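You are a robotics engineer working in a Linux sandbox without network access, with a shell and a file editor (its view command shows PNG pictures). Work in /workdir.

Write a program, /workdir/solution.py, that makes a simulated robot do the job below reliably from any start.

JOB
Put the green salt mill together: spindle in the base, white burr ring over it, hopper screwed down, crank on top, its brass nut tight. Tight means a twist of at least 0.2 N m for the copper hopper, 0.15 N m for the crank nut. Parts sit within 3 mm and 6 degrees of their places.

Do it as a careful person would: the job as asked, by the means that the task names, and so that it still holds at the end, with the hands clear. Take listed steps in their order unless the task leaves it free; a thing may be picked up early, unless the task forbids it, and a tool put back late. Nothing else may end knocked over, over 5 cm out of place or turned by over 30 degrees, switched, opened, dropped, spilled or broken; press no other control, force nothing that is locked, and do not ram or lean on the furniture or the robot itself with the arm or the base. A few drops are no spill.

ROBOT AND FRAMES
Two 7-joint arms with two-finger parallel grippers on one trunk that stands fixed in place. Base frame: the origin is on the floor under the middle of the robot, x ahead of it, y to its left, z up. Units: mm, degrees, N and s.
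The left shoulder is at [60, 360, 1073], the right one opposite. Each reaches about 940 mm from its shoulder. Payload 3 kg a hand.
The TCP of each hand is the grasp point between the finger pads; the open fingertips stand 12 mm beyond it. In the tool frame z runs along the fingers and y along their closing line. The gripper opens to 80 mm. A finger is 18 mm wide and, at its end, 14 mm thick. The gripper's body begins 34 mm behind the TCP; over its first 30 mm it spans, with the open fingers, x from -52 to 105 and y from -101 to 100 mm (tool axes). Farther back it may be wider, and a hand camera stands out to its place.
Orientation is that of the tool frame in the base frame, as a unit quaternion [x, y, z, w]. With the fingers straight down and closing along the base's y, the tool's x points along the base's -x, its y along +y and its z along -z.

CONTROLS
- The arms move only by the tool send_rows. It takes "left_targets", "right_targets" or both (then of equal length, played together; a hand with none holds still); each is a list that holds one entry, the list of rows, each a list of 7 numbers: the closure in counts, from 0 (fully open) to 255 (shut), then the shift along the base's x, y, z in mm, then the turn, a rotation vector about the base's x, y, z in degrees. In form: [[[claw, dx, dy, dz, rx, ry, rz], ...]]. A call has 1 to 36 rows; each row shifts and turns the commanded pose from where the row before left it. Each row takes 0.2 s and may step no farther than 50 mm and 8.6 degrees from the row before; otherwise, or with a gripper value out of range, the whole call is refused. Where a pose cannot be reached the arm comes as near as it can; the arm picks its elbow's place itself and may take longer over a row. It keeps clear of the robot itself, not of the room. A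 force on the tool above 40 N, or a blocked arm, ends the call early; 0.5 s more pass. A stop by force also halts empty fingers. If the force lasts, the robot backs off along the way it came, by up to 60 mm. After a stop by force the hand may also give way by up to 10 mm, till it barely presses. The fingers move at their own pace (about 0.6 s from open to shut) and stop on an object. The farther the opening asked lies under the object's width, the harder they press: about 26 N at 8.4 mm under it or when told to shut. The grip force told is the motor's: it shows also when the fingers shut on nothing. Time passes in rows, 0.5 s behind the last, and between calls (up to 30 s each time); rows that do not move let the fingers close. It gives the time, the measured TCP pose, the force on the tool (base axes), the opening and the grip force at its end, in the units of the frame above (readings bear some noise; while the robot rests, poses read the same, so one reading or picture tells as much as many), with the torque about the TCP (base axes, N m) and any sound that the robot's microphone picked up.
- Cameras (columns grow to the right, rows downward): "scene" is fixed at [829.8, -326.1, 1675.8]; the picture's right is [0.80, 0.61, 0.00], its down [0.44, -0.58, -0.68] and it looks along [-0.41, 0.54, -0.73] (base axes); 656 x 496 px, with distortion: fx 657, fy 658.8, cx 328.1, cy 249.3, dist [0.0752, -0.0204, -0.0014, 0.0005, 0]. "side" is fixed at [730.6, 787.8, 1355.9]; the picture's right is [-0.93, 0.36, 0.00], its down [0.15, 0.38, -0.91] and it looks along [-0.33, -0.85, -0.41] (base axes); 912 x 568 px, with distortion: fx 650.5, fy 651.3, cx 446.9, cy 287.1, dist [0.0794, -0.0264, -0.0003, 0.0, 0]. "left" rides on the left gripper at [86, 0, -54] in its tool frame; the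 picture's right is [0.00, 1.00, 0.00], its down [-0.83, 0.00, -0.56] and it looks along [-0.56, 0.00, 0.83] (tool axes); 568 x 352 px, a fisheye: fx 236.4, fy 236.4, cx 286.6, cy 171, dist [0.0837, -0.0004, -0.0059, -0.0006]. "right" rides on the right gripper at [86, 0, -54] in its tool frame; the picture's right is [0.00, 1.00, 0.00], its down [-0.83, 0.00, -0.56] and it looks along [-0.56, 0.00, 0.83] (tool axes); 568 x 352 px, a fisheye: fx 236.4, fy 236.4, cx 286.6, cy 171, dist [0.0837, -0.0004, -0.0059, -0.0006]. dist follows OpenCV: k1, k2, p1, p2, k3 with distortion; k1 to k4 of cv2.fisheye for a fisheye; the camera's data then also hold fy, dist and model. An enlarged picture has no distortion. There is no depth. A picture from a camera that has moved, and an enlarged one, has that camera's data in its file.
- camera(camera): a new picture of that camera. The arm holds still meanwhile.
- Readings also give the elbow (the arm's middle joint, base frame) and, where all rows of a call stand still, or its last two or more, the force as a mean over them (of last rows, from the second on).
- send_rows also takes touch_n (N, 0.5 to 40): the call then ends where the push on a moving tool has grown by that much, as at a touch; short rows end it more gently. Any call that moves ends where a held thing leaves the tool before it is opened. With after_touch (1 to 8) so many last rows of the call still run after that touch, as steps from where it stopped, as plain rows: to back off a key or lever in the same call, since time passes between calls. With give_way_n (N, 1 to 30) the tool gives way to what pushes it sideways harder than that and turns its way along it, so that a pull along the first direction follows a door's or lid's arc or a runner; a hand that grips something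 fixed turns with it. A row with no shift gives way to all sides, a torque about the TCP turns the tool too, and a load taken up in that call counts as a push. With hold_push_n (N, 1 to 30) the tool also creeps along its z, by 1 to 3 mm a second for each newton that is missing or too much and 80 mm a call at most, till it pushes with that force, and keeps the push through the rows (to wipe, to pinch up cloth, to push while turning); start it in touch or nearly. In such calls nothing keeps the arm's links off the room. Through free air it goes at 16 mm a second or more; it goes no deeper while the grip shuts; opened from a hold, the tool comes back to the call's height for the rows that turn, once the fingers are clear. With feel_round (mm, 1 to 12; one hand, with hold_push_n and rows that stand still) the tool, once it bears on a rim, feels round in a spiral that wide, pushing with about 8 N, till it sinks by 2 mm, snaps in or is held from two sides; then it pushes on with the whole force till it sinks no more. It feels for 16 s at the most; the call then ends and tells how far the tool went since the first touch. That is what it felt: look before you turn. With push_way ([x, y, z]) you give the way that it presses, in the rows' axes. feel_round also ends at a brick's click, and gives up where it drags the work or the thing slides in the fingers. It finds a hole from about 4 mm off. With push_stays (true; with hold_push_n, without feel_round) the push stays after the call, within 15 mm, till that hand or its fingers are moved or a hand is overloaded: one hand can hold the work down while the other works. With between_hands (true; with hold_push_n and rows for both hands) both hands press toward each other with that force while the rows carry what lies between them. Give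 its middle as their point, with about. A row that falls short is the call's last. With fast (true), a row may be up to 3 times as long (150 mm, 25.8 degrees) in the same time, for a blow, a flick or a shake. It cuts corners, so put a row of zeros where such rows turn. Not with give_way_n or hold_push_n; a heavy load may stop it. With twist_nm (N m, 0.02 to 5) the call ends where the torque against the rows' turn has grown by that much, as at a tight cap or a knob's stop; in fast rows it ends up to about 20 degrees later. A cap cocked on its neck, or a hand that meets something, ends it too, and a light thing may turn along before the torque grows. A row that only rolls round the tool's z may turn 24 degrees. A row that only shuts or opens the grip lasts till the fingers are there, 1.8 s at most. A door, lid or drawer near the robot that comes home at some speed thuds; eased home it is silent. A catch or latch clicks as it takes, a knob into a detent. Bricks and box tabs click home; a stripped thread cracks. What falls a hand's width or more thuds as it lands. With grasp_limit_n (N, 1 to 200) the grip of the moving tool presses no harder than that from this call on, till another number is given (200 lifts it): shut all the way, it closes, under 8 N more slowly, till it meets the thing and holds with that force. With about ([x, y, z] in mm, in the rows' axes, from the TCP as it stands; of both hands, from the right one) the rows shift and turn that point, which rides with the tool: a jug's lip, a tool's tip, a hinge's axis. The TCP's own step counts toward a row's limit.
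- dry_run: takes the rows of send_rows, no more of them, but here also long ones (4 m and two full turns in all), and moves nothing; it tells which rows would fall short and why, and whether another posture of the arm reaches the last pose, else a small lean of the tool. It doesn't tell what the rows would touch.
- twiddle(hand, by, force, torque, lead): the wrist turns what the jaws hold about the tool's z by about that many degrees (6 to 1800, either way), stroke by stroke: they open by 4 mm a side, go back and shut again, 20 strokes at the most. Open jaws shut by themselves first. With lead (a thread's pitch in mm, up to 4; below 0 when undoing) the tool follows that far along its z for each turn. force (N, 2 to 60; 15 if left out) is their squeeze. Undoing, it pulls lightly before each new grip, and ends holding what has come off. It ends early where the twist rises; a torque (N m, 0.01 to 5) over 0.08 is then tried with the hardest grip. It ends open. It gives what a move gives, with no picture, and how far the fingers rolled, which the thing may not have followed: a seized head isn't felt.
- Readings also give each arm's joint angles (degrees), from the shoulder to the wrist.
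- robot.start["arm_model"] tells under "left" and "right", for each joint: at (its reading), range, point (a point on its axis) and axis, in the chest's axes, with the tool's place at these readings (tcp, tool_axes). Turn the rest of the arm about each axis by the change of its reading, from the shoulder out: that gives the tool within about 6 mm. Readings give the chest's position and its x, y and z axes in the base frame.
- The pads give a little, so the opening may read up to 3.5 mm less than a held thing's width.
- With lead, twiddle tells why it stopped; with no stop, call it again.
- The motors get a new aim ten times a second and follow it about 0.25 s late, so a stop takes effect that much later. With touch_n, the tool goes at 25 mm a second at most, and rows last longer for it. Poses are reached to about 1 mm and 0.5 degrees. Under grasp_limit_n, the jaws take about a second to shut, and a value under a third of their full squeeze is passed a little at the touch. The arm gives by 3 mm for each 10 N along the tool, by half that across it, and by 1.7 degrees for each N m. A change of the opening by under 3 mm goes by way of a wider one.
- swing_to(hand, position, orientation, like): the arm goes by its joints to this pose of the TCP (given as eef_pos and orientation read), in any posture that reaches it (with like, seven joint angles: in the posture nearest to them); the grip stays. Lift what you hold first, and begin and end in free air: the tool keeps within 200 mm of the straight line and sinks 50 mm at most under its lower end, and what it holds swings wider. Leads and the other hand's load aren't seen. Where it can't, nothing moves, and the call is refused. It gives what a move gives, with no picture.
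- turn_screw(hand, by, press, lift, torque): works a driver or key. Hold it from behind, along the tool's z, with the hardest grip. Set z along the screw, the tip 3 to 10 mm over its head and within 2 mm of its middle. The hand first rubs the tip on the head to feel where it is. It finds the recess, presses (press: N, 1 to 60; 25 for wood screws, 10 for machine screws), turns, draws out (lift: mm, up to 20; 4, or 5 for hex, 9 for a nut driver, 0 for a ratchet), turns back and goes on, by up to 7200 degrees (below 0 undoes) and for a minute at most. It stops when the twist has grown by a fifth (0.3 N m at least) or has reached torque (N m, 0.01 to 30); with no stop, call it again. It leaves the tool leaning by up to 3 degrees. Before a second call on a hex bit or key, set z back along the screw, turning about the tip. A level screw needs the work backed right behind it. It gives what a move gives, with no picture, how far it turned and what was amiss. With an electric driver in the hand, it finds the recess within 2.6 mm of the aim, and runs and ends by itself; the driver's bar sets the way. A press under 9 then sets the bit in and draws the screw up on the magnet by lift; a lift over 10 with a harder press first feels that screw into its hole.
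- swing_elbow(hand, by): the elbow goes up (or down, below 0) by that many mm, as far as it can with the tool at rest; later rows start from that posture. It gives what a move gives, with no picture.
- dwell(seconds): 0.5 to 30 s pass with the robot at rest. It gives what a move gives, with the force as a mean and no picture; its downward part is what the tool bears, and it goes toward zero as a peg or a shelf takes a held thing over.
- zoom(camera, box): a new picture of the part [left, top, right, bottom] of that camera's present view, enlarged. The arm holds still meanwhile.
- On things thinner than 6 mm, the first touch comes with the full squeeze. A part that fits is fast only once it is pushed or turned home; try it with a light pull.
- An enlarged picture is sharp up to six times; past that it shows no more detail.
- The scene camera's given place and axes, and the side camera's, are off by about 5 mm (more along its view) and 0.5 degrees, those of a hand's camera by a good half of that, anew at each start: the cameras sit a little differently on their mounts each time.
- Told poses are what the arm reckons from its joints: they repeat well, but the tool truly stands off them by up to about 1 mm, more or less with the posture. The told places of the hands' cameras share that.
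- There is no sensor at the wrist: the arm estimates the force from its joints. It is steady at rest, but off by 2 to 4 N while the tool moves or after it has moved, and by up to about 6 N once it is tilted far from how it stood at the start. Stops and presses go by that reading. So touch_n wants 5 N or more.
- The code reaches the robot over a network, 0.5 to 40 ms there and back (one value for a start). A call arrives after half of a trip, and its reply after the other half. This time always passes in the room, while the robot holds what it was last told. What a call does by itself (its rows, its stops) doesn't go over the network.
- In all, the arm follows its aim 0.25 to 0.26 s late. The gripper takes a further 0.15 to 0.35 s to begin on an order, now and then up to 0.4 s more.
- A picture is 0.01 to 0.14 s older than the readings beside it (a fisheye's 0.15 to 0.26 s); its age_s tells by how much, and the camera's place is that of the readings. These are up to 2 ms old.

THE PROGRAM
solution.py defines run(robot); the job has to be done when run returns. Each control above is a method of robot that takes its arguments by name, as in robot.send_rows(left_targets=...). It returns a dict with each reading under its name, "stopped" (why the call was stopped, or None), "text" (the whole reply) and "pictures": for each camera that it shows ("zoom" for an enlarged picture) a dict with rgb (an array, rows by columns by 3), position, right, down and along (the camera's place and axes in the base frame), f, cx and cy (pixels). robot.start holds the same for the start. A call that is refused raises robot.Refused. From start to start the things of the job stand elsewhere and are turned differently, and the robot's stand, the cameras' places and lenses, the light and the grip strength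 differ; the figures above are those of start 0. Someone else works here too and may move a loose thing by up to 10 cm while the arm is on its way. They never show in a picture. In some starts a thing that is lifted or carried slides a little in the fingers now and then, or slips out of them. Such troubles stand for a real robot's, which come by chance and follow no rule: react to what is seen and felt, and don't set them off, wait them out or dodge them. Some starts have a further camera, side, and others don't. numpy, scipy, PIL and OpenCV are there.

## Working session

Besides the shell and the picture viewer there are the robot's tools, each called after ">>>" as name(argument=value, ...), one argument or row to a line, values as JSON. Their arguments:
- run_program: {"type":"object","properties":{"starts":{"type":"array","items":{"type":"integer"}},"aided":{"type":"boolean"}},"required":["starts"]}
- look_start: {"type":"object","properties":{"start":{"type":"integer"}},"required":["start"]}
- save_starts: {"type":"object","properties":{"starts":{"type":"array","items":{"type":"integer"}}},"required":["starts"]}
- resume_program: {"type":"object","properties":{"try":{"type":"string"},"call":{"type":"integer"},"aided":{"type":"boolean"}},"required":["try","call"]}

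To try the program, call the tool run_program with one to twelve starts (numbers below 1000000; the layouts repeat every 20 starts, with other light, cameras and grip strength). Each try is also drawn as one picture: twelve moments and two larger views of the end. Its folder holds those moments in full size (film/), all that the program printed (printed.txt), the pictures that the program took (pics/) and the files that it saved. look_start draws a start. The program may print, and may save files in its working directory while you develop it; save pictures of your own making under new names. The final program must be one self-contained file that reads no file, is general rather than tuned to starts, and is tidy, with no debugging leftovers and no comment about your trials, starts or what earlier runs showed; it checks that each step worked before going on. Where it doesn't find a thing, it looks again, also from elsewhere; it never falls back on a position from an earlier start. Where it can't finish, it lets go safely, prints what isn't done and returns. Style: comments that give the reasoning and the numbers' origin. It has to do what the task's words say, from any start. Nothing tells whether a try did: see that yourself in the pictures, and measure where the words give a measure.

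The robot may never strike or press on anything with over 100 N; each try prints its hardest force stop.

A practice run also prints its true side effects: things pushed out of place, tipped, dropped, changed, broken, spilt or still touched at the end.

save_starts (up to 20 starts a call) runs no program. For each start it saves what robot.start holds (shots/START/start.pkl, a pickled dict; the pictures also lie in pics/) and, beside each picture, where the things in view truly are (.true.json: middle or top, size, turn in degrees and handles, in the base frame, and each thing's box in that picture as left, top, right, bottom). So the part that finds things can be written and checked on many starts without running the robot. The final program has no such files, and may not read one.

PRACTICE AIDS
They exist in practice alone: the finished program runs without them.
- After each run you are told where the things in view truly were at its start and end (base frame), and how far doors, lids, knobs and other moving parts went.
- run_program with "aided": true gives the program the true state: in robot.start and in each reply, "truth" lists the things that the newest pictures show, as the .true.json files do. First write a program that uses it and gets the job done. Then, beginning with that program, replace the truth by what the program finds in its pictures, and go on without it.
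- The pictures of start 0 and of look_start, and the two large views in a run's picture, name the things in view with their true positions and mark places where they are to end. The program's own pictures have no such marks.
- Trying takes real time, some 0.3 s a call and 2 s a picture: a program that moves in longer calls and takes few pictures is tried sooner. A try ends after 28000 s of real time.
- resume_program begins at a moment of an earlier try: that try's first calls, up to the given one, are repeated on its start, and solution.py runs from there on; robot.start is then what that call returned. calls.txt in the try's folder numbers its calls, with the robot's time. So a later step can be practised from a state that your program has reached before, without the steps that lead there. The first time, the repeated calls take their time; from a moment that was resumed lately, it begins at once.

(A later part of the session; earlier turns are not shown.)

```bash
cd /workdir && ls && wc -l src/*.py && diff <(cat src/*.py) final_069.py | head -30
```

```text
ba.py
ba2.py
ba3.py
build.sh
dev.py
dev2.py
devtail.py
drops.py
e1.py
e10.py
e11.py
e12.py
e13.py
e14.py
e2.py
e3.py
e4.py
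e5.py
e6.py
e7.py
e8.py
e9.py
ed.py
exp30.py
exp_lib.py
final_061.py
final_069.py
fits.py
geo.pkl
idx.json
lay.py
lg.sh
lib.py
log.txt
margins.py
mont.py
mounts.pkl
off.py
ov.py
pics
res.py
runs
sheet.py
shots
slips.py
solution.py
src
src_051
src_054
src_058
src_061
start0
survey.py
t1.py
t10.py
t11.py
t12.py
t13.py
t14.py
t15.py
t16.py
t17.py
t18.py
t19.py
t2.py
t20.py
t21.py
t22.py
t23.py
t24.py
t25.py
t26.py
t27.py
t28.py
t29.py
t3.py
t30.py
t31.py
t32.py
t33.py
t34.py
t35.npy
t35.py
t4.py
t5.py
t6.py
t7.py
t9.py
tl.py
v
vis0.py
x1.py
x2.py
x_moved.py
zs.py
   17 src/0_head.py
  202 src/1_geometry.py
  153 src/2_shapes.py
  294 src/3_vision.py
  280 src/4_arm.py
  182 src/5_table.py
  761 src/6_job.py
 1889 total
1405c1405
<                 raise Trouble(f"the hand stopped short of the {part.name}")
---
>                 raise Trouble(f"the hand met something beside the {part.name}")
```

```bash
cd /workdir && cat src/0_head.py src/1_geometry.py src/2_shapes.py
```

```text
"""Put the salt mill together: spindle, burr ring, hopper, crank, nut.

Things are found by matching their known shapes to the edges in the hand cameras' pictures.
Each part is measured three times: on the table, in the fingers together with the mill, and on
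the mill. A step that does not check out raises Trouble; the part is then looked for again and
the step repeated. For the nut, the other hand keeps the crank from turning and feels the twist.
"""
import contextlib
import itertools

import cv2
import numpy as np
from scipy.spatial.transform import Rotation

EX, EY, EZ = np.eye(3)


# ---------------------------------------------------------------------------
# Poses
# ---------------------------------------------------------------------------

def unit(v):
    v = np.asarray(v, float)
    return v / np.maximum(np.linalg.norm(v, axis=-1, keepdims=True), 1e-9)


def turn(vector):
    """Rotation matrix (or a stack of them) of a rotation vector in degrees."""
    return Rotation.from_rotvec(np.array(vector, float), degrees=True).as_matrix()


def turn_of(matrix):
    return Rotation.from_matrix(matrix).as_rotvec(degrees=True)


def angle_between(a, b):
    return float(np.degrees(np.arccos(np.clip(unit(a) @ unit(b), -1, 1))))


def swing(a, b):
    """The shortest rotation that takes direction a to direction b."""
    return turn(unit(np.cross(a, b)) * angle_between(a, b))


def bearing(v):
    return float(np.degrees(np.arctan2(v[1], v[0])))


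def heading(degrees):
    return turn(EZ * degrees) @ EX


def wrap(angle, period=360.0):
    return (angle + period / 2) % period - period / 2


def apart(a, b):
    """Distance seen from above."""
    return float(np.hypot(a[0] - b[0], a[1] - b[1]))


class Pose:
    """A place p and axes R. Called with points, it takes them to the parent frame."""

    def __init__(self, p=(0, 0, 0), R=np.eye(3)):
        self.p, self.R = np.array(p, float), np.array(R, float)

    def __call__(self, points):
        return np.asarray(points, float) @ self.R.T + self.p

    def __matmul__(self, other):
        return Pose(self(other.p), self.R @ other.R)

    def inverse(self):
        return Pose(-self.R.T @ self.p, self.R.T)

    def shifted(self, by):
        return Pose(self.p + by, self.R)

    def turned(self, vector, about):
        R = turn(vector)
        return Pose(R @ (self.p - about) + about, R @ self.R)

    @property
    def axis(self):
        return self.R[:, 2]


def raised(pose, height):
    """The pose at that height, if it is lower."""
    return pose.shifted(EZ * max(0, height - pose.p[2]))


def distance(a, b):
    return float(np.linalg.norm(a.p - b.p))


def turn_between(a, b):
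    return float(np.linalg.norm(turn_of(a.R @ b.R.T)))


# ---------------------------------------------------------------------------
# What the parts look like (mm; each in its own frame, z up from its foot).
# All sizes were measured from enlarged hand camera pictures.
# ---------------------------------------------------------------------------

class Shape:
    """A thing as the edges that a camera sees of it.

    bodies: (x, outline) of solids of revolution; they hide what is behind them
    rims:   (x, radius, z) of circular edges
    flanks: (x, r0, z0, r1, z1) of cylinders and cones, seen by their two sides
    lines:  (from, to) of straight edges
    boxes:  (low corner, high corner) of further solids
    """
    CELL = 0.125

    def __init__(self, bodies=(), rims=(), flanks=(), lines=(), boxes=()):
        self.bodies, self.rims, self.flanks = list(bodies), list(rims), list(flanks)
        self.boxes = boxes
        self.sections = [(x, self._filled(outline)) for x, outline in bodies]
        self.cloud = self._surface()
        points, tangents = [np.zeros((0, 3))], [np.zeros((0, 3))]
        for x, r, z in rims:
            a = np.linspace(0, 2 * np.pi, int(np.clip(4 * r, 12, 100)), endpoint=False)
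            points.append(np.c_[x + r * np.cos(a), r * np.sin(a), z + 0 * a])
            tangents.append(np.c_[-np.sin(a), np.cos(a), 0 * a])
        for a, b in lines:
            along = self._along(a, b)
            points.append(along[0])
            tangents.append(along[1])
        self.points, self.tangents = np.vstack(points), np.vstack(tangents)

    @staticmethod
    def _along(a, b):
        a, b = np.array(a, float), np.array(b, float)
        n = int(np.clip(np.linalg.norm(b - a) / 1.2, 5, 40))
        return a + (np.arange(n)[:, None] + 1) / (n + 1) * (b - a), np.tile(unit(b - a), (n, 1))

    def _filled(self, outline):
        """The body's section, shrunk by 0.4 mm so that it does not hide its own edges."""
        corners = np.round(np.array(outline) / self.CELL).astype(np.int32)
        width, height = corners.max(0) + 2
        half = cv2.fillPoly(np.zeros((height, width), np.uint8), [corners], 1)
        whole = cv2.erode(np.hstack([half[:, ::-1], half]), np.ones((7, 7)), borderValue=0)
        return whole[:, width:] > 0

    def _surface(self):
        """Points about 5 mm apart all over the solids, for judging clearance."""
        points = [np.zeros((0, 3))]
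        for x, outline in self.bodies:
            for a, b in zip(outline, outline[1:] + outline[:1]):
                for r, z in np.linspace(a, b, 1 + int(np.hypot(*np.subtract(a, b)) / 5), False):
                    around = np.linspace(0, 2 * np.pi, 4 + int(1.3 * r), False)
                    points.append(np.c_[x + r * np.cos(around), r * np.sin(around), z + 0 * around])
        for low, high in self.boxes:
            ticks = [np.linspace(a, b, 2 + int((b - a) / 6)) for a, b in zip(low, high)]
            points.append(np.reshape(np.meshgrid(*ticks), (3, -1)).T)
        return np.vstack(points)

    def topped(self, other, height):
        """This shape with another round one on the same axis, its foot at that height."""
        bodies = [(x, [(r, z + height) for r, z in outline]) for x, outline in other.bodies]
        rims = [(x, r, z + height) for x, r, z in other.rims]
        flanks = [(x, r0, z0 + height, r1, z1 + height) for x, r0, z0, r1, z1 in other.flanks]
        return Shape(self.bodies + bodies, self.rims + rims, self.flanks + flanks)

    def hides(self, points, eye):
        way = unit(eye - points)
        hidden = np.zeros(len(points), bool)
        for x, section in self.sections:
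            nearest = ((np.array([x, 0, 0]) - points)[:, :2] * way[:, :2]).sum(1)
            nearest /= np.maximum((way[:, :2] ** 2).sum(1), 1e-6)
            first = np.clip(nearest - 90, 0.5, 60)
            steps = (first[:, None] + np.arange(0, 150, 0.75))[..., None]
            q = (points[:, None] + steps * way[:, None]).astype(np.float32) / self.CELL
            r = np.hypot(q[..., 0] - x / self.CELL, q[..., 1]).astype(int)
            z = q[..., 2].astype(int)
            hidden |= section[np.clip(z, 0, len(section) - 1),
                              np.minimum(r, section.shape[1] - 1)].any(1)
        for low, high in self.boxes:
            with np.errstate(divide="ignore", invalid="ignore"):
                a, b = (np.array(low) - points) / way, (np.array(high) - points) / way
            enters, leaves = np.minimum(a, b).max(1), np.maximum(a, b).min(1)
            hidden |= leaves > np.maximum(enters, 0) + 0.5
        return hidden

    def edges(self, pose, eye, blockers=()):
        """Points and tangents, in the shape's frame, of the edges in sight of the eye."""
        own_eye = pose.inverse()(eye)
        points, tangents = [self.points], [self.tangents]
        for x, r0, z0, r1, z1 in self.flanks:
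            dx, dy, height = own_eye - (x, 0, z0)
            grazing = (r0 + (r1 - r0) * height / (z1 - z0)) / max(np.hypot(dx, dy), 1e-6)
            for side in (-1, 1) if abs(grazing) < 1 else ():
                a = np.arctan2(dy, dx) + side * np.arccos(grazing)
                along = self._along((x + r0 * np.cos(a), r0 * np.sin(a), z0),
                                    (x + r1 * np.cos(a), r1 * np.sin(a), z1))
                points.append(along[0])
                tangents.append(along[1])
        points, tangents = np.vstack(points), np.vstack(tangents)
        seen = ~self.hides(points, own_eye)
        for shape, place in blockers:
            seen &= ~shape.hides((place.inverse() @ pose)(points), place.inverse()(eye))
        return points[seen], tangents[seen]


def polygon(sides, across_flats, z):
    """Its edges; two of them lie across x."""
    radius = across_flats / 2 / np.cos(np.pi / sides)
    corners = [heading(360 / sides * (k + 0.5)) * radius + EZ * z for k in range(sides + 1)]
    return list(zip(corners, corners[1:]))


def prism(sides, across_flats, low, high):
    foot = polygon(sides, across_flats, low)
    return foot + polygon(sides, across_flats, high) + [(a, a + EZ * (high - low)) for a, _ in foot]


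BASE = Shape(
    bodies=[(0, [(0, 0), (54, 0), (55, 1), (55, 9), (40, 22), (32, 40), (32, 59), (25, 59),
                 (25, 69), (24, 70), (21.5, 70), (20.5, 69), (20.5, 56), (5.5, 56), (4.3, 55),
                 (4.3, 40), (0, 40)])],
    rims=[(0, 54.7, 0.8), (0, 54.9, 9.2), (0, 31.9, 59), (0, 25, 68.9), (0, 24, 70),
          (0, 21.5, 70), (0, 20.4, 68.9), (0, 20.5, 56), (0, 5.5, 56), (0, 4.3, 54.9)],
    flanks=[(0, 32, 40, 32, 59)])
SPINDLE = Shape(
    bodies=[(0, [(0, 0), (3, 0), (4, 1), (4, 13), (15, 13), (8, 33), (6, 33), (6, 97.6),
                 (4, 97.6), (4, 107), (3, 107), (3, 115.6), (2, 116.7), (0, 116.7)])],
    rims=[(0, 15.05, 13.1), (0, 6, 33), (0, 6, 97.6), (0, 4.3, 106.7), (0, 1.9, 116.7)],
    flanks=[(0, 4, 1, 4, 13), (0, 15, 13, 9.3, 33), (0, 6, 33, 6, 97.6),
            (0, 4.3, 97.6, 4.3, 106), (0, 2.9, 108, 2.9, 115)])
RING = Shape(
    bodies=[(0, [(16.5, 0), (19.3, 0), (20, 1), (20, 21), (19.3, 22), (16, 22), (12, 12)])],
    rims=[(0, 16.5, 0), (0, 19.3, 0), (0, 20, 1), (0, 20, 21), (0, 19.3, 22), (0, 15.95, 22)],
    flanks=[(0, 20, 1, 20, 21)])
HOPPER = Shape(
    bodies=[(0, [(25.5, 0), (29, 0), (29, 17), (27.5, 20), (27.5, 70), (28.5, 72), (27.8, 74),
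                 (25.7, 74), (25.7, 30), (16, 14), (25.5, 12)])],
    rims=[(0, 25.5, 0), (0, 29, 0), (0, 28.45, 71.9), (0, 27.8, 74), (0, 25.75, 74),
          (0, 10.5, 74), (0, 6.6, 74)],
    flanks=[(0, 29, 0, 29, 17), (0, 27.45, 20, 27.45, 70)])
NUT = Shape(
    bodies=[(0, [(4.2, 0), (11.6, 0), (12, 1), (12, 12), (7, 17), (0, 17), (0, 12), (3.1, 12),
                 (3.1, 1.1)])],
    rims=[(0, 11.6, 0.2), (0, 12, 12), (0, 7, 17), (0, 4.2, 0), (0, 3.1, 1.1)],
    flanks=[(0, 12, 1, 12, 12), (0, 12, 12, 7, 17)])
# The spindle's upper end alone: shaft, hexagon and threaded tip.
SPINDLE_END = Shape(
    bodies=[(0, [(0, 60), (6, 60), (6, 97.6), (4.1, 97.6), (4.1, 106.5), (2.9, 107.6),
                 (2.9, 115.6), (2, 116.7), (0, 116.7)])],
    rims=[(0, 6, 97.6), (0, 2, 116.7)],
    flanks=[(0, 6, 90, 6, 97.6), (0, 2.9, 108, 2.9, 115)],
    lines=prism(6, 8.1, 97.7, 106.7) + polygon(6, 6.7, 107.7))
# The crank's frame is at its hub, x along its arm.
KNOB_X = 80.0
CRANK = Shape(
    bodies=[(0, [(4.5, 0), (11, 0), (11, 10.2), (4.5, 10.2)]),
            (KNOB_X, [(0, 4), (5.5, 4), (6.9, 12), (11.3, 20), (11.3, 31), (6, 37), (0, 38)])],
    boxes=[((8, -5.7, 0.3), (86.7, 5.7, 3.9))],
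    rims=[(0, 10.95, 0), (0, 10.95, 10.2), (KNOB_X, 11.3, 31)],
    flanks=[(0, 10.95, 0, 10.95, 10.2), (KNOB_X, 5.5, 4, 6.9, 12), (KNOB_X, 6.9, 12, 11.3, 20),
            (KNOB_X, 11.3, 20, 11.3, 31), (KNOB_X, 11.3, 31, 7, 36.5)],
    lines=polygon(6, 8.4, 10.2)
    + [((10, y, z), (87, y, z)) for y in (-6, 6) for z in (0, 4.2)]
    + [((87.1, -6, z), (87.1, 6, z)) for z in (0, 4.2)])
HUB = Shape(CRANK.bodies[:1], CRANK.rims[:2], CRANK.flanks[:1])
BLOCK = Shape(boxes=[((-27.7, -27.7, 0), (27.7, 27.7, 19.8))], rims=[(0, 4.5, 20)],
              lines=prism(4, 56, 0, 20))


class Part:
    """A part of the mill.

    tint:  its colour against the table's as log(red / green), log(blue / green)
    width: what the fingers close on
    grips: how far up from its foot the middle of the pads may be, the best first
    entry: the height of its foot over the table just before it meets the mill
    lands: that height once it bears on the mill, and seat: in the finished mill
    play:  how far off the axis it may be and still find its way in
    fallen: the tilts about x at which it can come to rest after a fall
    """

    def __init__(self, name, shape, tint, width=0, grips=(), entry=0, lands=0, seat=0, play=0,
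                 fallen=()):
        self.name, self.shape, self.tint, self.fallen = name, shape, tint, fallen
        self.width, self.grips = width, grips
        self.entry, self.lands, self.seat, self.play = entry, lands, seat, play
        self.round = not shape.boxes
        self.box = shape.cloud.min(0), shape.cloud.max(0)
        self.middle = np.mean(self.box, axis=0)
        self.radius = float(np.linalg.norm(shape.cloud - self.middle, axis=1).max())
        self.height = float(shape.cloud[:, 2].max())
        # True shapes match 0.7 to 0.95 of their edges and chance arrangements under 0.5;
        # the mirroring spindle and the mill with its faint rims match less, truly and by chance.
        self.sure = 0.45 if name in ("spindle", "mill") else 0.55

    def resting(self, tilt):
        """Its pose when it rests at that tilt with its middle over the origin."""
        # On its side the crank also dips, until both its ends touch.
        dips = (0,) if self.round or not tilt else range(-5, 6)
        poses = [Pose(R=turn(EY * dip) @ turn(EX * tilt)) for dip in dips]
        poses = [pose.shifted(-np.r_[pose(self.middle)[:2], pose(self.shape.cloud)[:, 2].min()])
                 for pose in poses]
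        return min(poses, key=lambda pose: pose(self.middle)[2])

    def reversed(self, pose):
        """The same place, end for end."""
        return pose.turned(180 * pose.R[:, 0], pose(self.middle))


GREEN, COPPER, BRASS, PLAIN = (-0.37, -0.29), (0.44, -0.39), (0.18, -0.52), (0.02, -0.03)
# The spindle's cone stands on the pocket's floor (56), its pin 13 below; the ring is on that
# floor too; the hopper on the shoulder; the crank on the shaft's end; the nut on the crank.
# Hopper and nut land on their threads, 3.2 turns of 2 mm and 5.5 turns of 1 mm above their seats.
spindle = Part("spindle", SPINDLE, PLAIN, 12, (86, 76, 66, 56, 44), 63, 43, 43, 2.2, fallen=(96.1,))
ring = Part("burr ring", RING, PLAIN, 40, (20, 15), 76, 56, 56, 1.0, fallen=(90, 180))
hopper = Part("hopper", HOPPER, COPPER, 55, (61,), 100, 66, 59.5, 1.0, fallen=(90.4, 180))
crank = Part("crank", CRANK, PLAIN, 22, (8,), 164, 140.6, 140.6, 0.9, fallen=(77, -77))
nut = Part("nut", NUT, BRASS, 24, (8,), 165, 156.3, 150.8, 1.0, fallen=(90, 135, 180))
PARTS = (spindle, ring, hopper, crank, nut)
# No part of the mill, but it stands among them and the fingers must keep clear of it.
block = Part("wooden block", BLOCK, (0.24, -0.34))

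# The dark pads run from 5 mm behind the TCP to the fingertips, so their middle is here:
PAD_MIDDLE = 3.5


def pad_edges(width):
    """The outlines of both pads as the hand's camera sees them, in the tool frame."""
    lines = [((8.75, 9.3, -5.2), (8.75, 9.3, 7.8)), ((8.75, 8.15, -5.2), (-8.75, 8.15, -5.2)),
             ((-8.75, 1, -5.2), (-8.75, 8.15, -5.2)), ((8.75, 1, -5.2), (8.75, 8.15, -5.2)),
             ((8.75, 2, 9.85), (8.75, 12, 9.85))]
    return Shape(lines=[[(x, side * (width / 2 + y), z) for x, y, z in line]
                        for line in lines for side in (-1, 1)])


# Boxes in the tool frame: the palm; then a box on its side, the camera, its stalk, the wrist.
PALM = [((-21, -102, -100), (21, 102, -35)), ((-28, -102, -100), (28, 102, -52))]
BODY = PALM + [((-53, -18, -84), (-21, 18, -43)), ((68, -16, -76), (96, 16, -34)),
               ((96, -16, -76), (106, 16, -44)), ((28, -8, -100), (70, 8, -62)),
               ((-45, -32, -300), (45, 32, -98)), ((-32, -70, -300), (32, 95, -98))]


def fingers(width):
    boxes = []
    for side in (-1, 1):
        for x, y0, y1, z0, z1 in ((9, 0, 14, -5, 12), (11, 8, 27, -35, -5)):
            ys = sorted((side * (width / 2 + y0), side * (width / 2 + y1)))
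            boxes.append(((-x, ys[0], z0), (x, ys[1], z1)))
    return boxes


def low_points(width):
    """Points under each fingertip, the box on the palm and the camera, with 3 mm to spare."""
    def grid(xs, ys, z):
        return np.array(list(itertools.product(np.linspace(*xs, 6), np.linspace(*ys, 6), [z])))
    return [*(grid((-12, 12), (side * width / 2, side * (width / 2 + 18)), 12) for side in (-1, 1)),
            grid((-60, -40), (-22, 22), -44), grid((80, 109), (-19, 19), -40)]


def corners(boxes):
    return np.array([corner for box in boxes for corner in itertools.product(*zip(*box))])


def gap(boxes, hands, cloud):
    """The least distance (up to 25 mm) from a cloud of points to the boxes of a hand's poses."""
    low, high = np.array(boxes, np.float32).transpose(1, 0, 2)
    points = np.vstack([hand.inverse()(cloud) for hand in hands]).astype(np.float32)
    points = points[((points > low.min(0) - 25) & (points < high.max(0) + 25)).all(1), None]
    outside = np.maximum(np.maximum(low - points, points - high), 0)
    return float(np.sqrt((outside ** 2).sum(2).min(initial=25 ** 2)))
```

```bash
cd /workdir && cat src/3_vision.py
```

```text
# ---------------------------------------------------------------------------
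# Seeing: shapes are matched to the edges of a picture. Only an edge's
# direction counts, so the light and the colour cast do not matter.
# ---------------------------------------------------------------------------

def sample(image, where):
    """The image's values at an (n, m, 2) array of pixel places; zero outside it."""
    where = np.asarray(where, np.float32)
    return np.vstack([cv2.remap(image, where[k:k + 30000], None, cv2.INTER_LINEAR)
                      for k in range(0, len(where), 30000)])


def camera_pose(picture):
    axes = np.array([picture["right"], picture["down"], picture["along"]], float).T
    return Pose(picture["position"], Rotation.from_matrix(axes).as_matrix())


class View:
    """A picture with its camera. In the way, as (shape, pose): its own hand; all blockers."""

    def __init__(self, picture):
        self.rgb = np.asarray(picture["rgb"])
        self.camera = camera_pose(picture)
        self.focal = np.array([picture["f"], picture.get("fy", picture["f"])], np.float32)
        self.centre = np.array([picture["cx"], picture["cy"]], np.float32)
        self.model, self.dist = picture.get("model"), picture.get("dist")
        self.hand, self.blockers, self.tool = [], [], None
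        # The root evens out the contrast of black, green and white parts.
        self.tones = np.sqrt(self.rgb.astype(np.float32) / 255 + 0.01)
        self._fields = {}

    def project(self, points):
        q = (np.asarray(points, np.float32) - self.camera.p.astype(np.float32)) \
            @ self.camera.R.astype(np.float32)
        xy = q[..., :2] / np.maximum(q[..., 2:], 1e-3)
        if self.model is not None:
            k = [float(v) for v in self.dist]
            r = np.maximum(np.linalg.norm(xy, axis=-1, keepdims=True), 1e-6)
            if self.model == "fisheye":
                a = np.arctan(r)
                xy = xy / r * a * np.polyval(k[::-1] + [1], a * a)
            else:
                r2, x, y = np.minimum(r * r, 2), xy[..., :1], xy[..., 1:]
                xy = xy * np.polyval([k[4], k[1], k[0], 1], r2) + np.concatenate(
                    [2 * k[2] * x * y + k[3] * (r2 + 2 * x * x),
                     2 * k[3] * x * y + k[2] * (r2 + 2 * y * y)], axis=-1)
        return xy * self.focal + self.centre

    def contains(self, pixels, margin=3):
        return ((pixels >= margin) & (pixels < np.array(self.rgb.shape[1::-1]) - margin)).all(-1)

    def scale(self, point):
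        """Pixels for each mm at that point."""
        offset = point - self.camera.p
        depth = np.linalg.norm(offset) if self.model == "fisheye" else offset @ self.camera.axis
        return float(self.focal[0] / max(depth, 20))

    def normals(self, points, tangents):
        along = self.project(points + 0.25 * tangents) - self.project(points - 0.25 * tangents)
        return unit(along)[..., ::-1] * (-1, 1)

    def field(self, spread):
        """Edge directions as doubled angles, of length up to 1, smeared over spread pixels."""
        spread = 2 ** (round(2 * np.log2(spread)) / 2) if spread > 0.8 else 0
        if 0 not in self._fields:
            smooth = cv2.GaussianBlur(self.tones, (0, 0), 0.9)
            gx = cv2.Sobel(smooth, cv2.CV_32F, 1, 0) / 8
            gy = cv2.Sobel(smooth, cv2.CV_32F, 0, 1) / 8
            power = (gx * gx + gy * gy).sum(2)
            # Most of any picture is blank, so the median is its grain.
            grain = 6 * np.median(power) + 1e-5
            self._fields[0] = (np.dstack([(gx * gx - gy * gy).sum(2), (2 * gx * gy).sum(2)])
                               / (power + grain)[..., None]).astype(np.float32)
        if spread not in self._fields:
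            self._fields[spread] = cv2.GaussianBlur(self._fields[0], (0, 0), spread)
        return self._fields[spread]

    def roughness(self):
        """0 where the picture is blank or softly shaded, up to 1 on the edges of things."""
        smooth = cv2.GaussianBlur(self.tones, (0, 0), 1.2)
        slope = np.hypot(*(cv2.Sobel(smooth, cv2.CV_32F, k, 1 - k) / 8 for k in (0, 1))).max(2)
        return np.clip((slope - 3 * np.median(slope) - 0.001) / 0.005, 0, 1)

    def paleness(self):
        """1 where the picture is about as light as the white table top."""
        light = cv2.GaussianBlur(self.tones.min(2), (0, 0), 2)
        return (light > 0.78 * np.percentile(light, 88)).astype(np.float32)

    def bareness(self):
        """1 on the blank table top; the plate is as pale, but 0.08 warmer in log(red / blue)."""
        blank = self.paleness() * (1 - self.roughness())
        warmth = cv2.GaussianBlur(2 * np.log(self.tones[..., 0] / self.tones[..., 2]), (0, 0), 4)
        return blank * (warmth < np.percentile(warmth[blank >= blank.max()], 25) + 0.05)

    def around(self, image, points, mm):
        """An image's mean within about mm of the points."""
        spread = mm * self.scale(points.mean(0))
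        return sample(cv2.GaussianBlur(image, (0, 0), spread), self.project(points)[:, None])[:, 0]

    def agreement(self, points, tangents, slack=0.0, both_ways=False):
        """For n sets of m edge points: how well the picture's edges run along them, -1 to 1.

        A shape whose edges mostly run one way also agrees with any stripes, such as the bars
        of a rack. both_ways judges those edges and the crosswise ones apart; the worse counts half.
        """
        x, y = np.moveaxis(self.normals(points, tangents), -1, 0)
        wanted = np.dstack([x * x - y * y, 2 * x * y])
        field = self.field(slack * self.scale(points.reshape(-1, 3).mean(0)))
        agreed = (sample(field, self.project(points)) * wanted).sum(2)
        if not both_ways:
            return agreed.mean(1)
        along = (wanted * unit(wanted.mean(1, keepdims=True))).sum(2)
        means = [(agreed * w).sum(1) / (w.sum(1) + 1e-6) for w in (1 + along, 1 - along)]
        return (agreed.mean(1) + np.minimum(*means)) / 2

    def nearest_edges(self, pixels, normals, reach):
        """Offset along each normal to the best edge within reach pixels, and its weight."""
        steps = np.arange(-reach - 1, reach + 1.01, 0.5)
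        if "smooth" not in self._fields:
            self._fields["smooth"] = cv2.GaussianBlur(self.tones, (0, 0), 1.0)
        values = sample(self._fields["smooth"], pixels[:, None] + steps[:, None] * normals[:, None])
        slope, steps = np.linalg.norm(values[:, 2:] - values[:, :-2], axis=2), steps[1:-1]
        inner = slope[:, 1:-1]
        peaks = inner * ((inner >= slope[:, 2:]) & (inner > slope[:, :-2]))
        best = (peaks * np.exp(-0.5 * (steps[1:-1] / reach) ** 2)).argmax(1)
        rows = np.arange(len(pixels))
        a, b, c = slope[rows, best], slope[rows, best + 1], slope[rows, best + 2]
        vertex = 0.25 * (a - c) / np.minimum(a - 2 * b + c, -1e-9)
        offset = steps[best + 1] + np.clip(vertex, -0.5, 0.5)
        there = sample(self.field(0), (pixels + offset[:, None] * normals)[:, None])[:, 0]
        along = (there[:, 0] * (normals[:, 0] ** 2 - normals[:, 1] ** 2)
                 + there[:, 1] * 2 * normals[:, 0] * normals[:, 1])
        return offset, np.clip(along, 0, 1) ** 2 * (peaks[rows, best] > 0)

    def edges_of(self, shape, pose):
        points, tangents = shape.edges(pose, self.camera.p, self.blockers)
        inside = self.contains(self.project(pose(points)))
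        return points[inside], tangents[inside]


class Freedom:
    """One way in which a pose is unsure: a shift along, or with `about` a turn round, a way.

    span is how far to search on either side; the fit takes half of it as the likely error.
    """

    def __init__(self, way, span, about=None):
        self.way, self.span, self.about = unit(way), span, about

    def moved(self, pose, by):
        if self.about is None:
            return pose.shifted(self.way * by)
        return pose.turned(self.way * by, self.about)

    def rate(self, points):
        if self.about is None:
            return np.tile(self.way, (len(points), 1))
        return np.cross(self.way, points - self.about) * np.pi / 180


def shifts(*spans, axes=np.eye(3)):
    return [Freedom(axes[:, k], span) for k, span in enumerate(spans) if span]


def match(shape, pose, view, both_ways=False):
    """The share of the shape's visible edges that the picture confirms."""
    points, tangents = view.edges_of(shape, pose)
    if len(points) <= 15:
        return 0.0
    return float(view.agreement(pose(points)[None], (tangents @ pose.R.T)[None], 0, both_ways)[0])


def scan(shape, pose, view, freedoms, step, keep):
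    """The best poses on a grid whose neighbours lie about step mm apart."""
    points, tangents = (v[::1 + len(v) // 150] for v in view.edges_of(shape, pose))
    if not len(points):
        return [pose]
    R, p, sizes = pose.R[None], pose.p[None], []
    for freedom in freedoms:
        speed = np.sqrt((freedom.rate(pose(points)) ** 2).sum(1).mean())
        n = int(round(freedom.span * speed / step))
        moves = [freedom.moved(Pose(), by)
                 for by in np.linspace(-1, 1, 2 * n + 1) * freedom.span * (n > 0)]
        turns, places = np.array([m.R for m in moves]), np.array([m.p for m in moves])
        p = (np.einsum("mij,nj->nmi", turns, p) + places).reshape(-1, 3)
        R = np.einsum("mij,njk->nmik", turns, R).reshape(-1, 3, 3)
        sizes.append(len(moves))
    score = np.zeros(len(p))
    for k in range(0, len(p), 4000):
        axes = R[k:k + 4000].transpose(0, 2, 1)
        score[k:k + 4000] = view.agreement(points @ axes + p[k:k + 4000, None], tangents @ axes,
                                           0.6 * step)
    cells = np.array(np.unravel_index(np.arange(len(p)), sizes)).T
    best = []
    while len(best) < keep and np.isfinite(score.max()):
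        k = score.argmax()
        best.append(Pose(p[k], R[k]))
        score[np.abs(cells - cells[k]).max(1) <= 1] = -np.inf
    return best


def refine(shape, pose, view, freedoms, reach):
    """Draw the shape's edges onto the nearest picture edges, from reach mm down to 0.3."""
    total = np.zeros(len(freedoms))
    likely = np.diag([2 / freedom.span for freedom in freedoms])
    own_points, tangents = view.edges_of(shape, pose)
    for width in np.geomspace(max(reach, 0.3), 0.3, 5) if len(own_points) >= 5 else ():
        points = pose(own_points)
        scale = view.scale(points.mean(0))
        pixels, normals = view.project(points), view.normals(points, tangents @ pose.R.T)
        offsets, weights = view.nearest_edges(pixels, normals, max(2, round(width * scale)))
        noise = max(0.6, 0.25 * width * scale)
        rates = np.array([((view.project(points + 0.1 * freedom.rate(points)) - pixels)
                           * normals).sum(1) * 10 for freedom in freedoms]).T / noise
        offsets, move = offsets / noise, np.zeros(len(freedoms))
        for _ in range(8):
            # Neighbouring points err alike, so each counts as a tenth of a measurement.
            w = np.sqrt(0.1 * weights / (1 + (rates @ move - offsets) ** 2))
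            move = np.linalg.lstsq(np.vstack([rates * w[:, None], likely]),
                                   np.r_[offsets * w, -likely @ total], rcond=None)[0]
        for freedom, by in zip(freedoms, move):
            pose = freedom.moved(pose, by)
        total += move
    return pose


def fit(shape, guess, view, freedoms, step=1.0, keep=4):
    """The pose near the guess that suits the picture best, and how well it does."""
    poses = [refine(shape, pose, view, freedoms, step)
             for pose in scan(shape, guess, view, freedoms, step, keep)]
    pose = max(poses, key=lambda pose: match(shape, pose, view))
    pose = refine(shape, pose, view, freedoms, 0.4)
    return pose, match(shape, pose, view)


def plainest(fits):
    """Of fits with ever more freedom, the first one that no later one clearly beats.

    One picture tells distance poorly, so a free fit can gain a little by going far astray.
    """
    best = None
    for pose, score in fits:
        if best is None or score > best[1] + 0.07:
            best = pose, score
    return best


def spots(part, tilt, view, places, step, keep):
    """The likeliest poses of a part resting at that tilt, among places that lie step mm apart."""
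    if not len(places):
        return []
    shape, rest, is_round = part.shape, part.resting(tilt), part.round and tilt % 180 == 0
    # Counted from the direction to the camera, a shape looks much the same at all places.
    away = turn(EZ * np.degrees(np.arctan2(*(places - view.camera.p).T[1::-1]))[:, None])
    typical = np.argsort(np.linalg.norm(places - view.camera.p, axis=1))[len(places) // 2]
    reach = np.sqrt((rest(shape.cloud)[:, :2] ** 2).sum(1).mean())
    spins = [0] if is_round else np.linspace(0, 360, int(2 * np.pi * reach / step), False)
    models = [Pose(R=turn(EZ * spin)) @ rest for spin in spins]
    scores = []
    for model in models:
        points, tangents = shape.edges(Pose(places[typical], away[typical]) @ model, view.camera.p)
        some = slice(None, None, 1 + len(points) // (90 if is_round else 60))
        axes = away.transpose(0, 2, 1)
        scores.append(view.agreement(model(points[some]) @ axes + places[:, None],
                                     tangents[some] @ model.R.T @ axes, 0.5 * step, True))
    score, spin = np.max(scores, axis=0), np.argmax(scores, axis=0)
    best = []
    while len(best) < keep and score.max() > 0:
        k = score.argmax()
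        best.append(Pose(places[k], away[k]) @ models[spin[k]])
        score[np.linalg.norm(places - places[k], axis=1) < 12] = 0
    return best


def tint_of(shape, pose, view):
    """The shape's colour against that of the table round it."""
    points = shape.cloud[::1 + len(shape.cloud) // 300]
    points = pose(points[~shape.hides(points, pose.inverse()(view.camera.p))])
    middle = np.r_[points.mean(0)[:2], points[:, 2].min()]
    around = np.array([middle + r * heading(a) for a in range(0, 360, 10) for r in (45, 70, 95)])
    colours = []
    for where in view.project(points), view.project(around):
        where = where[view.contains(where)].astype(int)
        colours.append(np.log(view.rgb[where[:, 1], where[:, 0]] + 8.0).reshape(-1, 3))
    if min(map(len, colours)) < 3:
        return np.full(2, np.inf)
    # The table is the brighter half of the surroundings; the rest is shadow, floor or things.
    table = colours[1][colours[1].sum(1) >= np.median(colours[1].sum(1))]
    own, white = (np.median(c[:, [0, 2]] - c[:, [1]], axis=0) for c in (colours[0], table))
    return own - white
```

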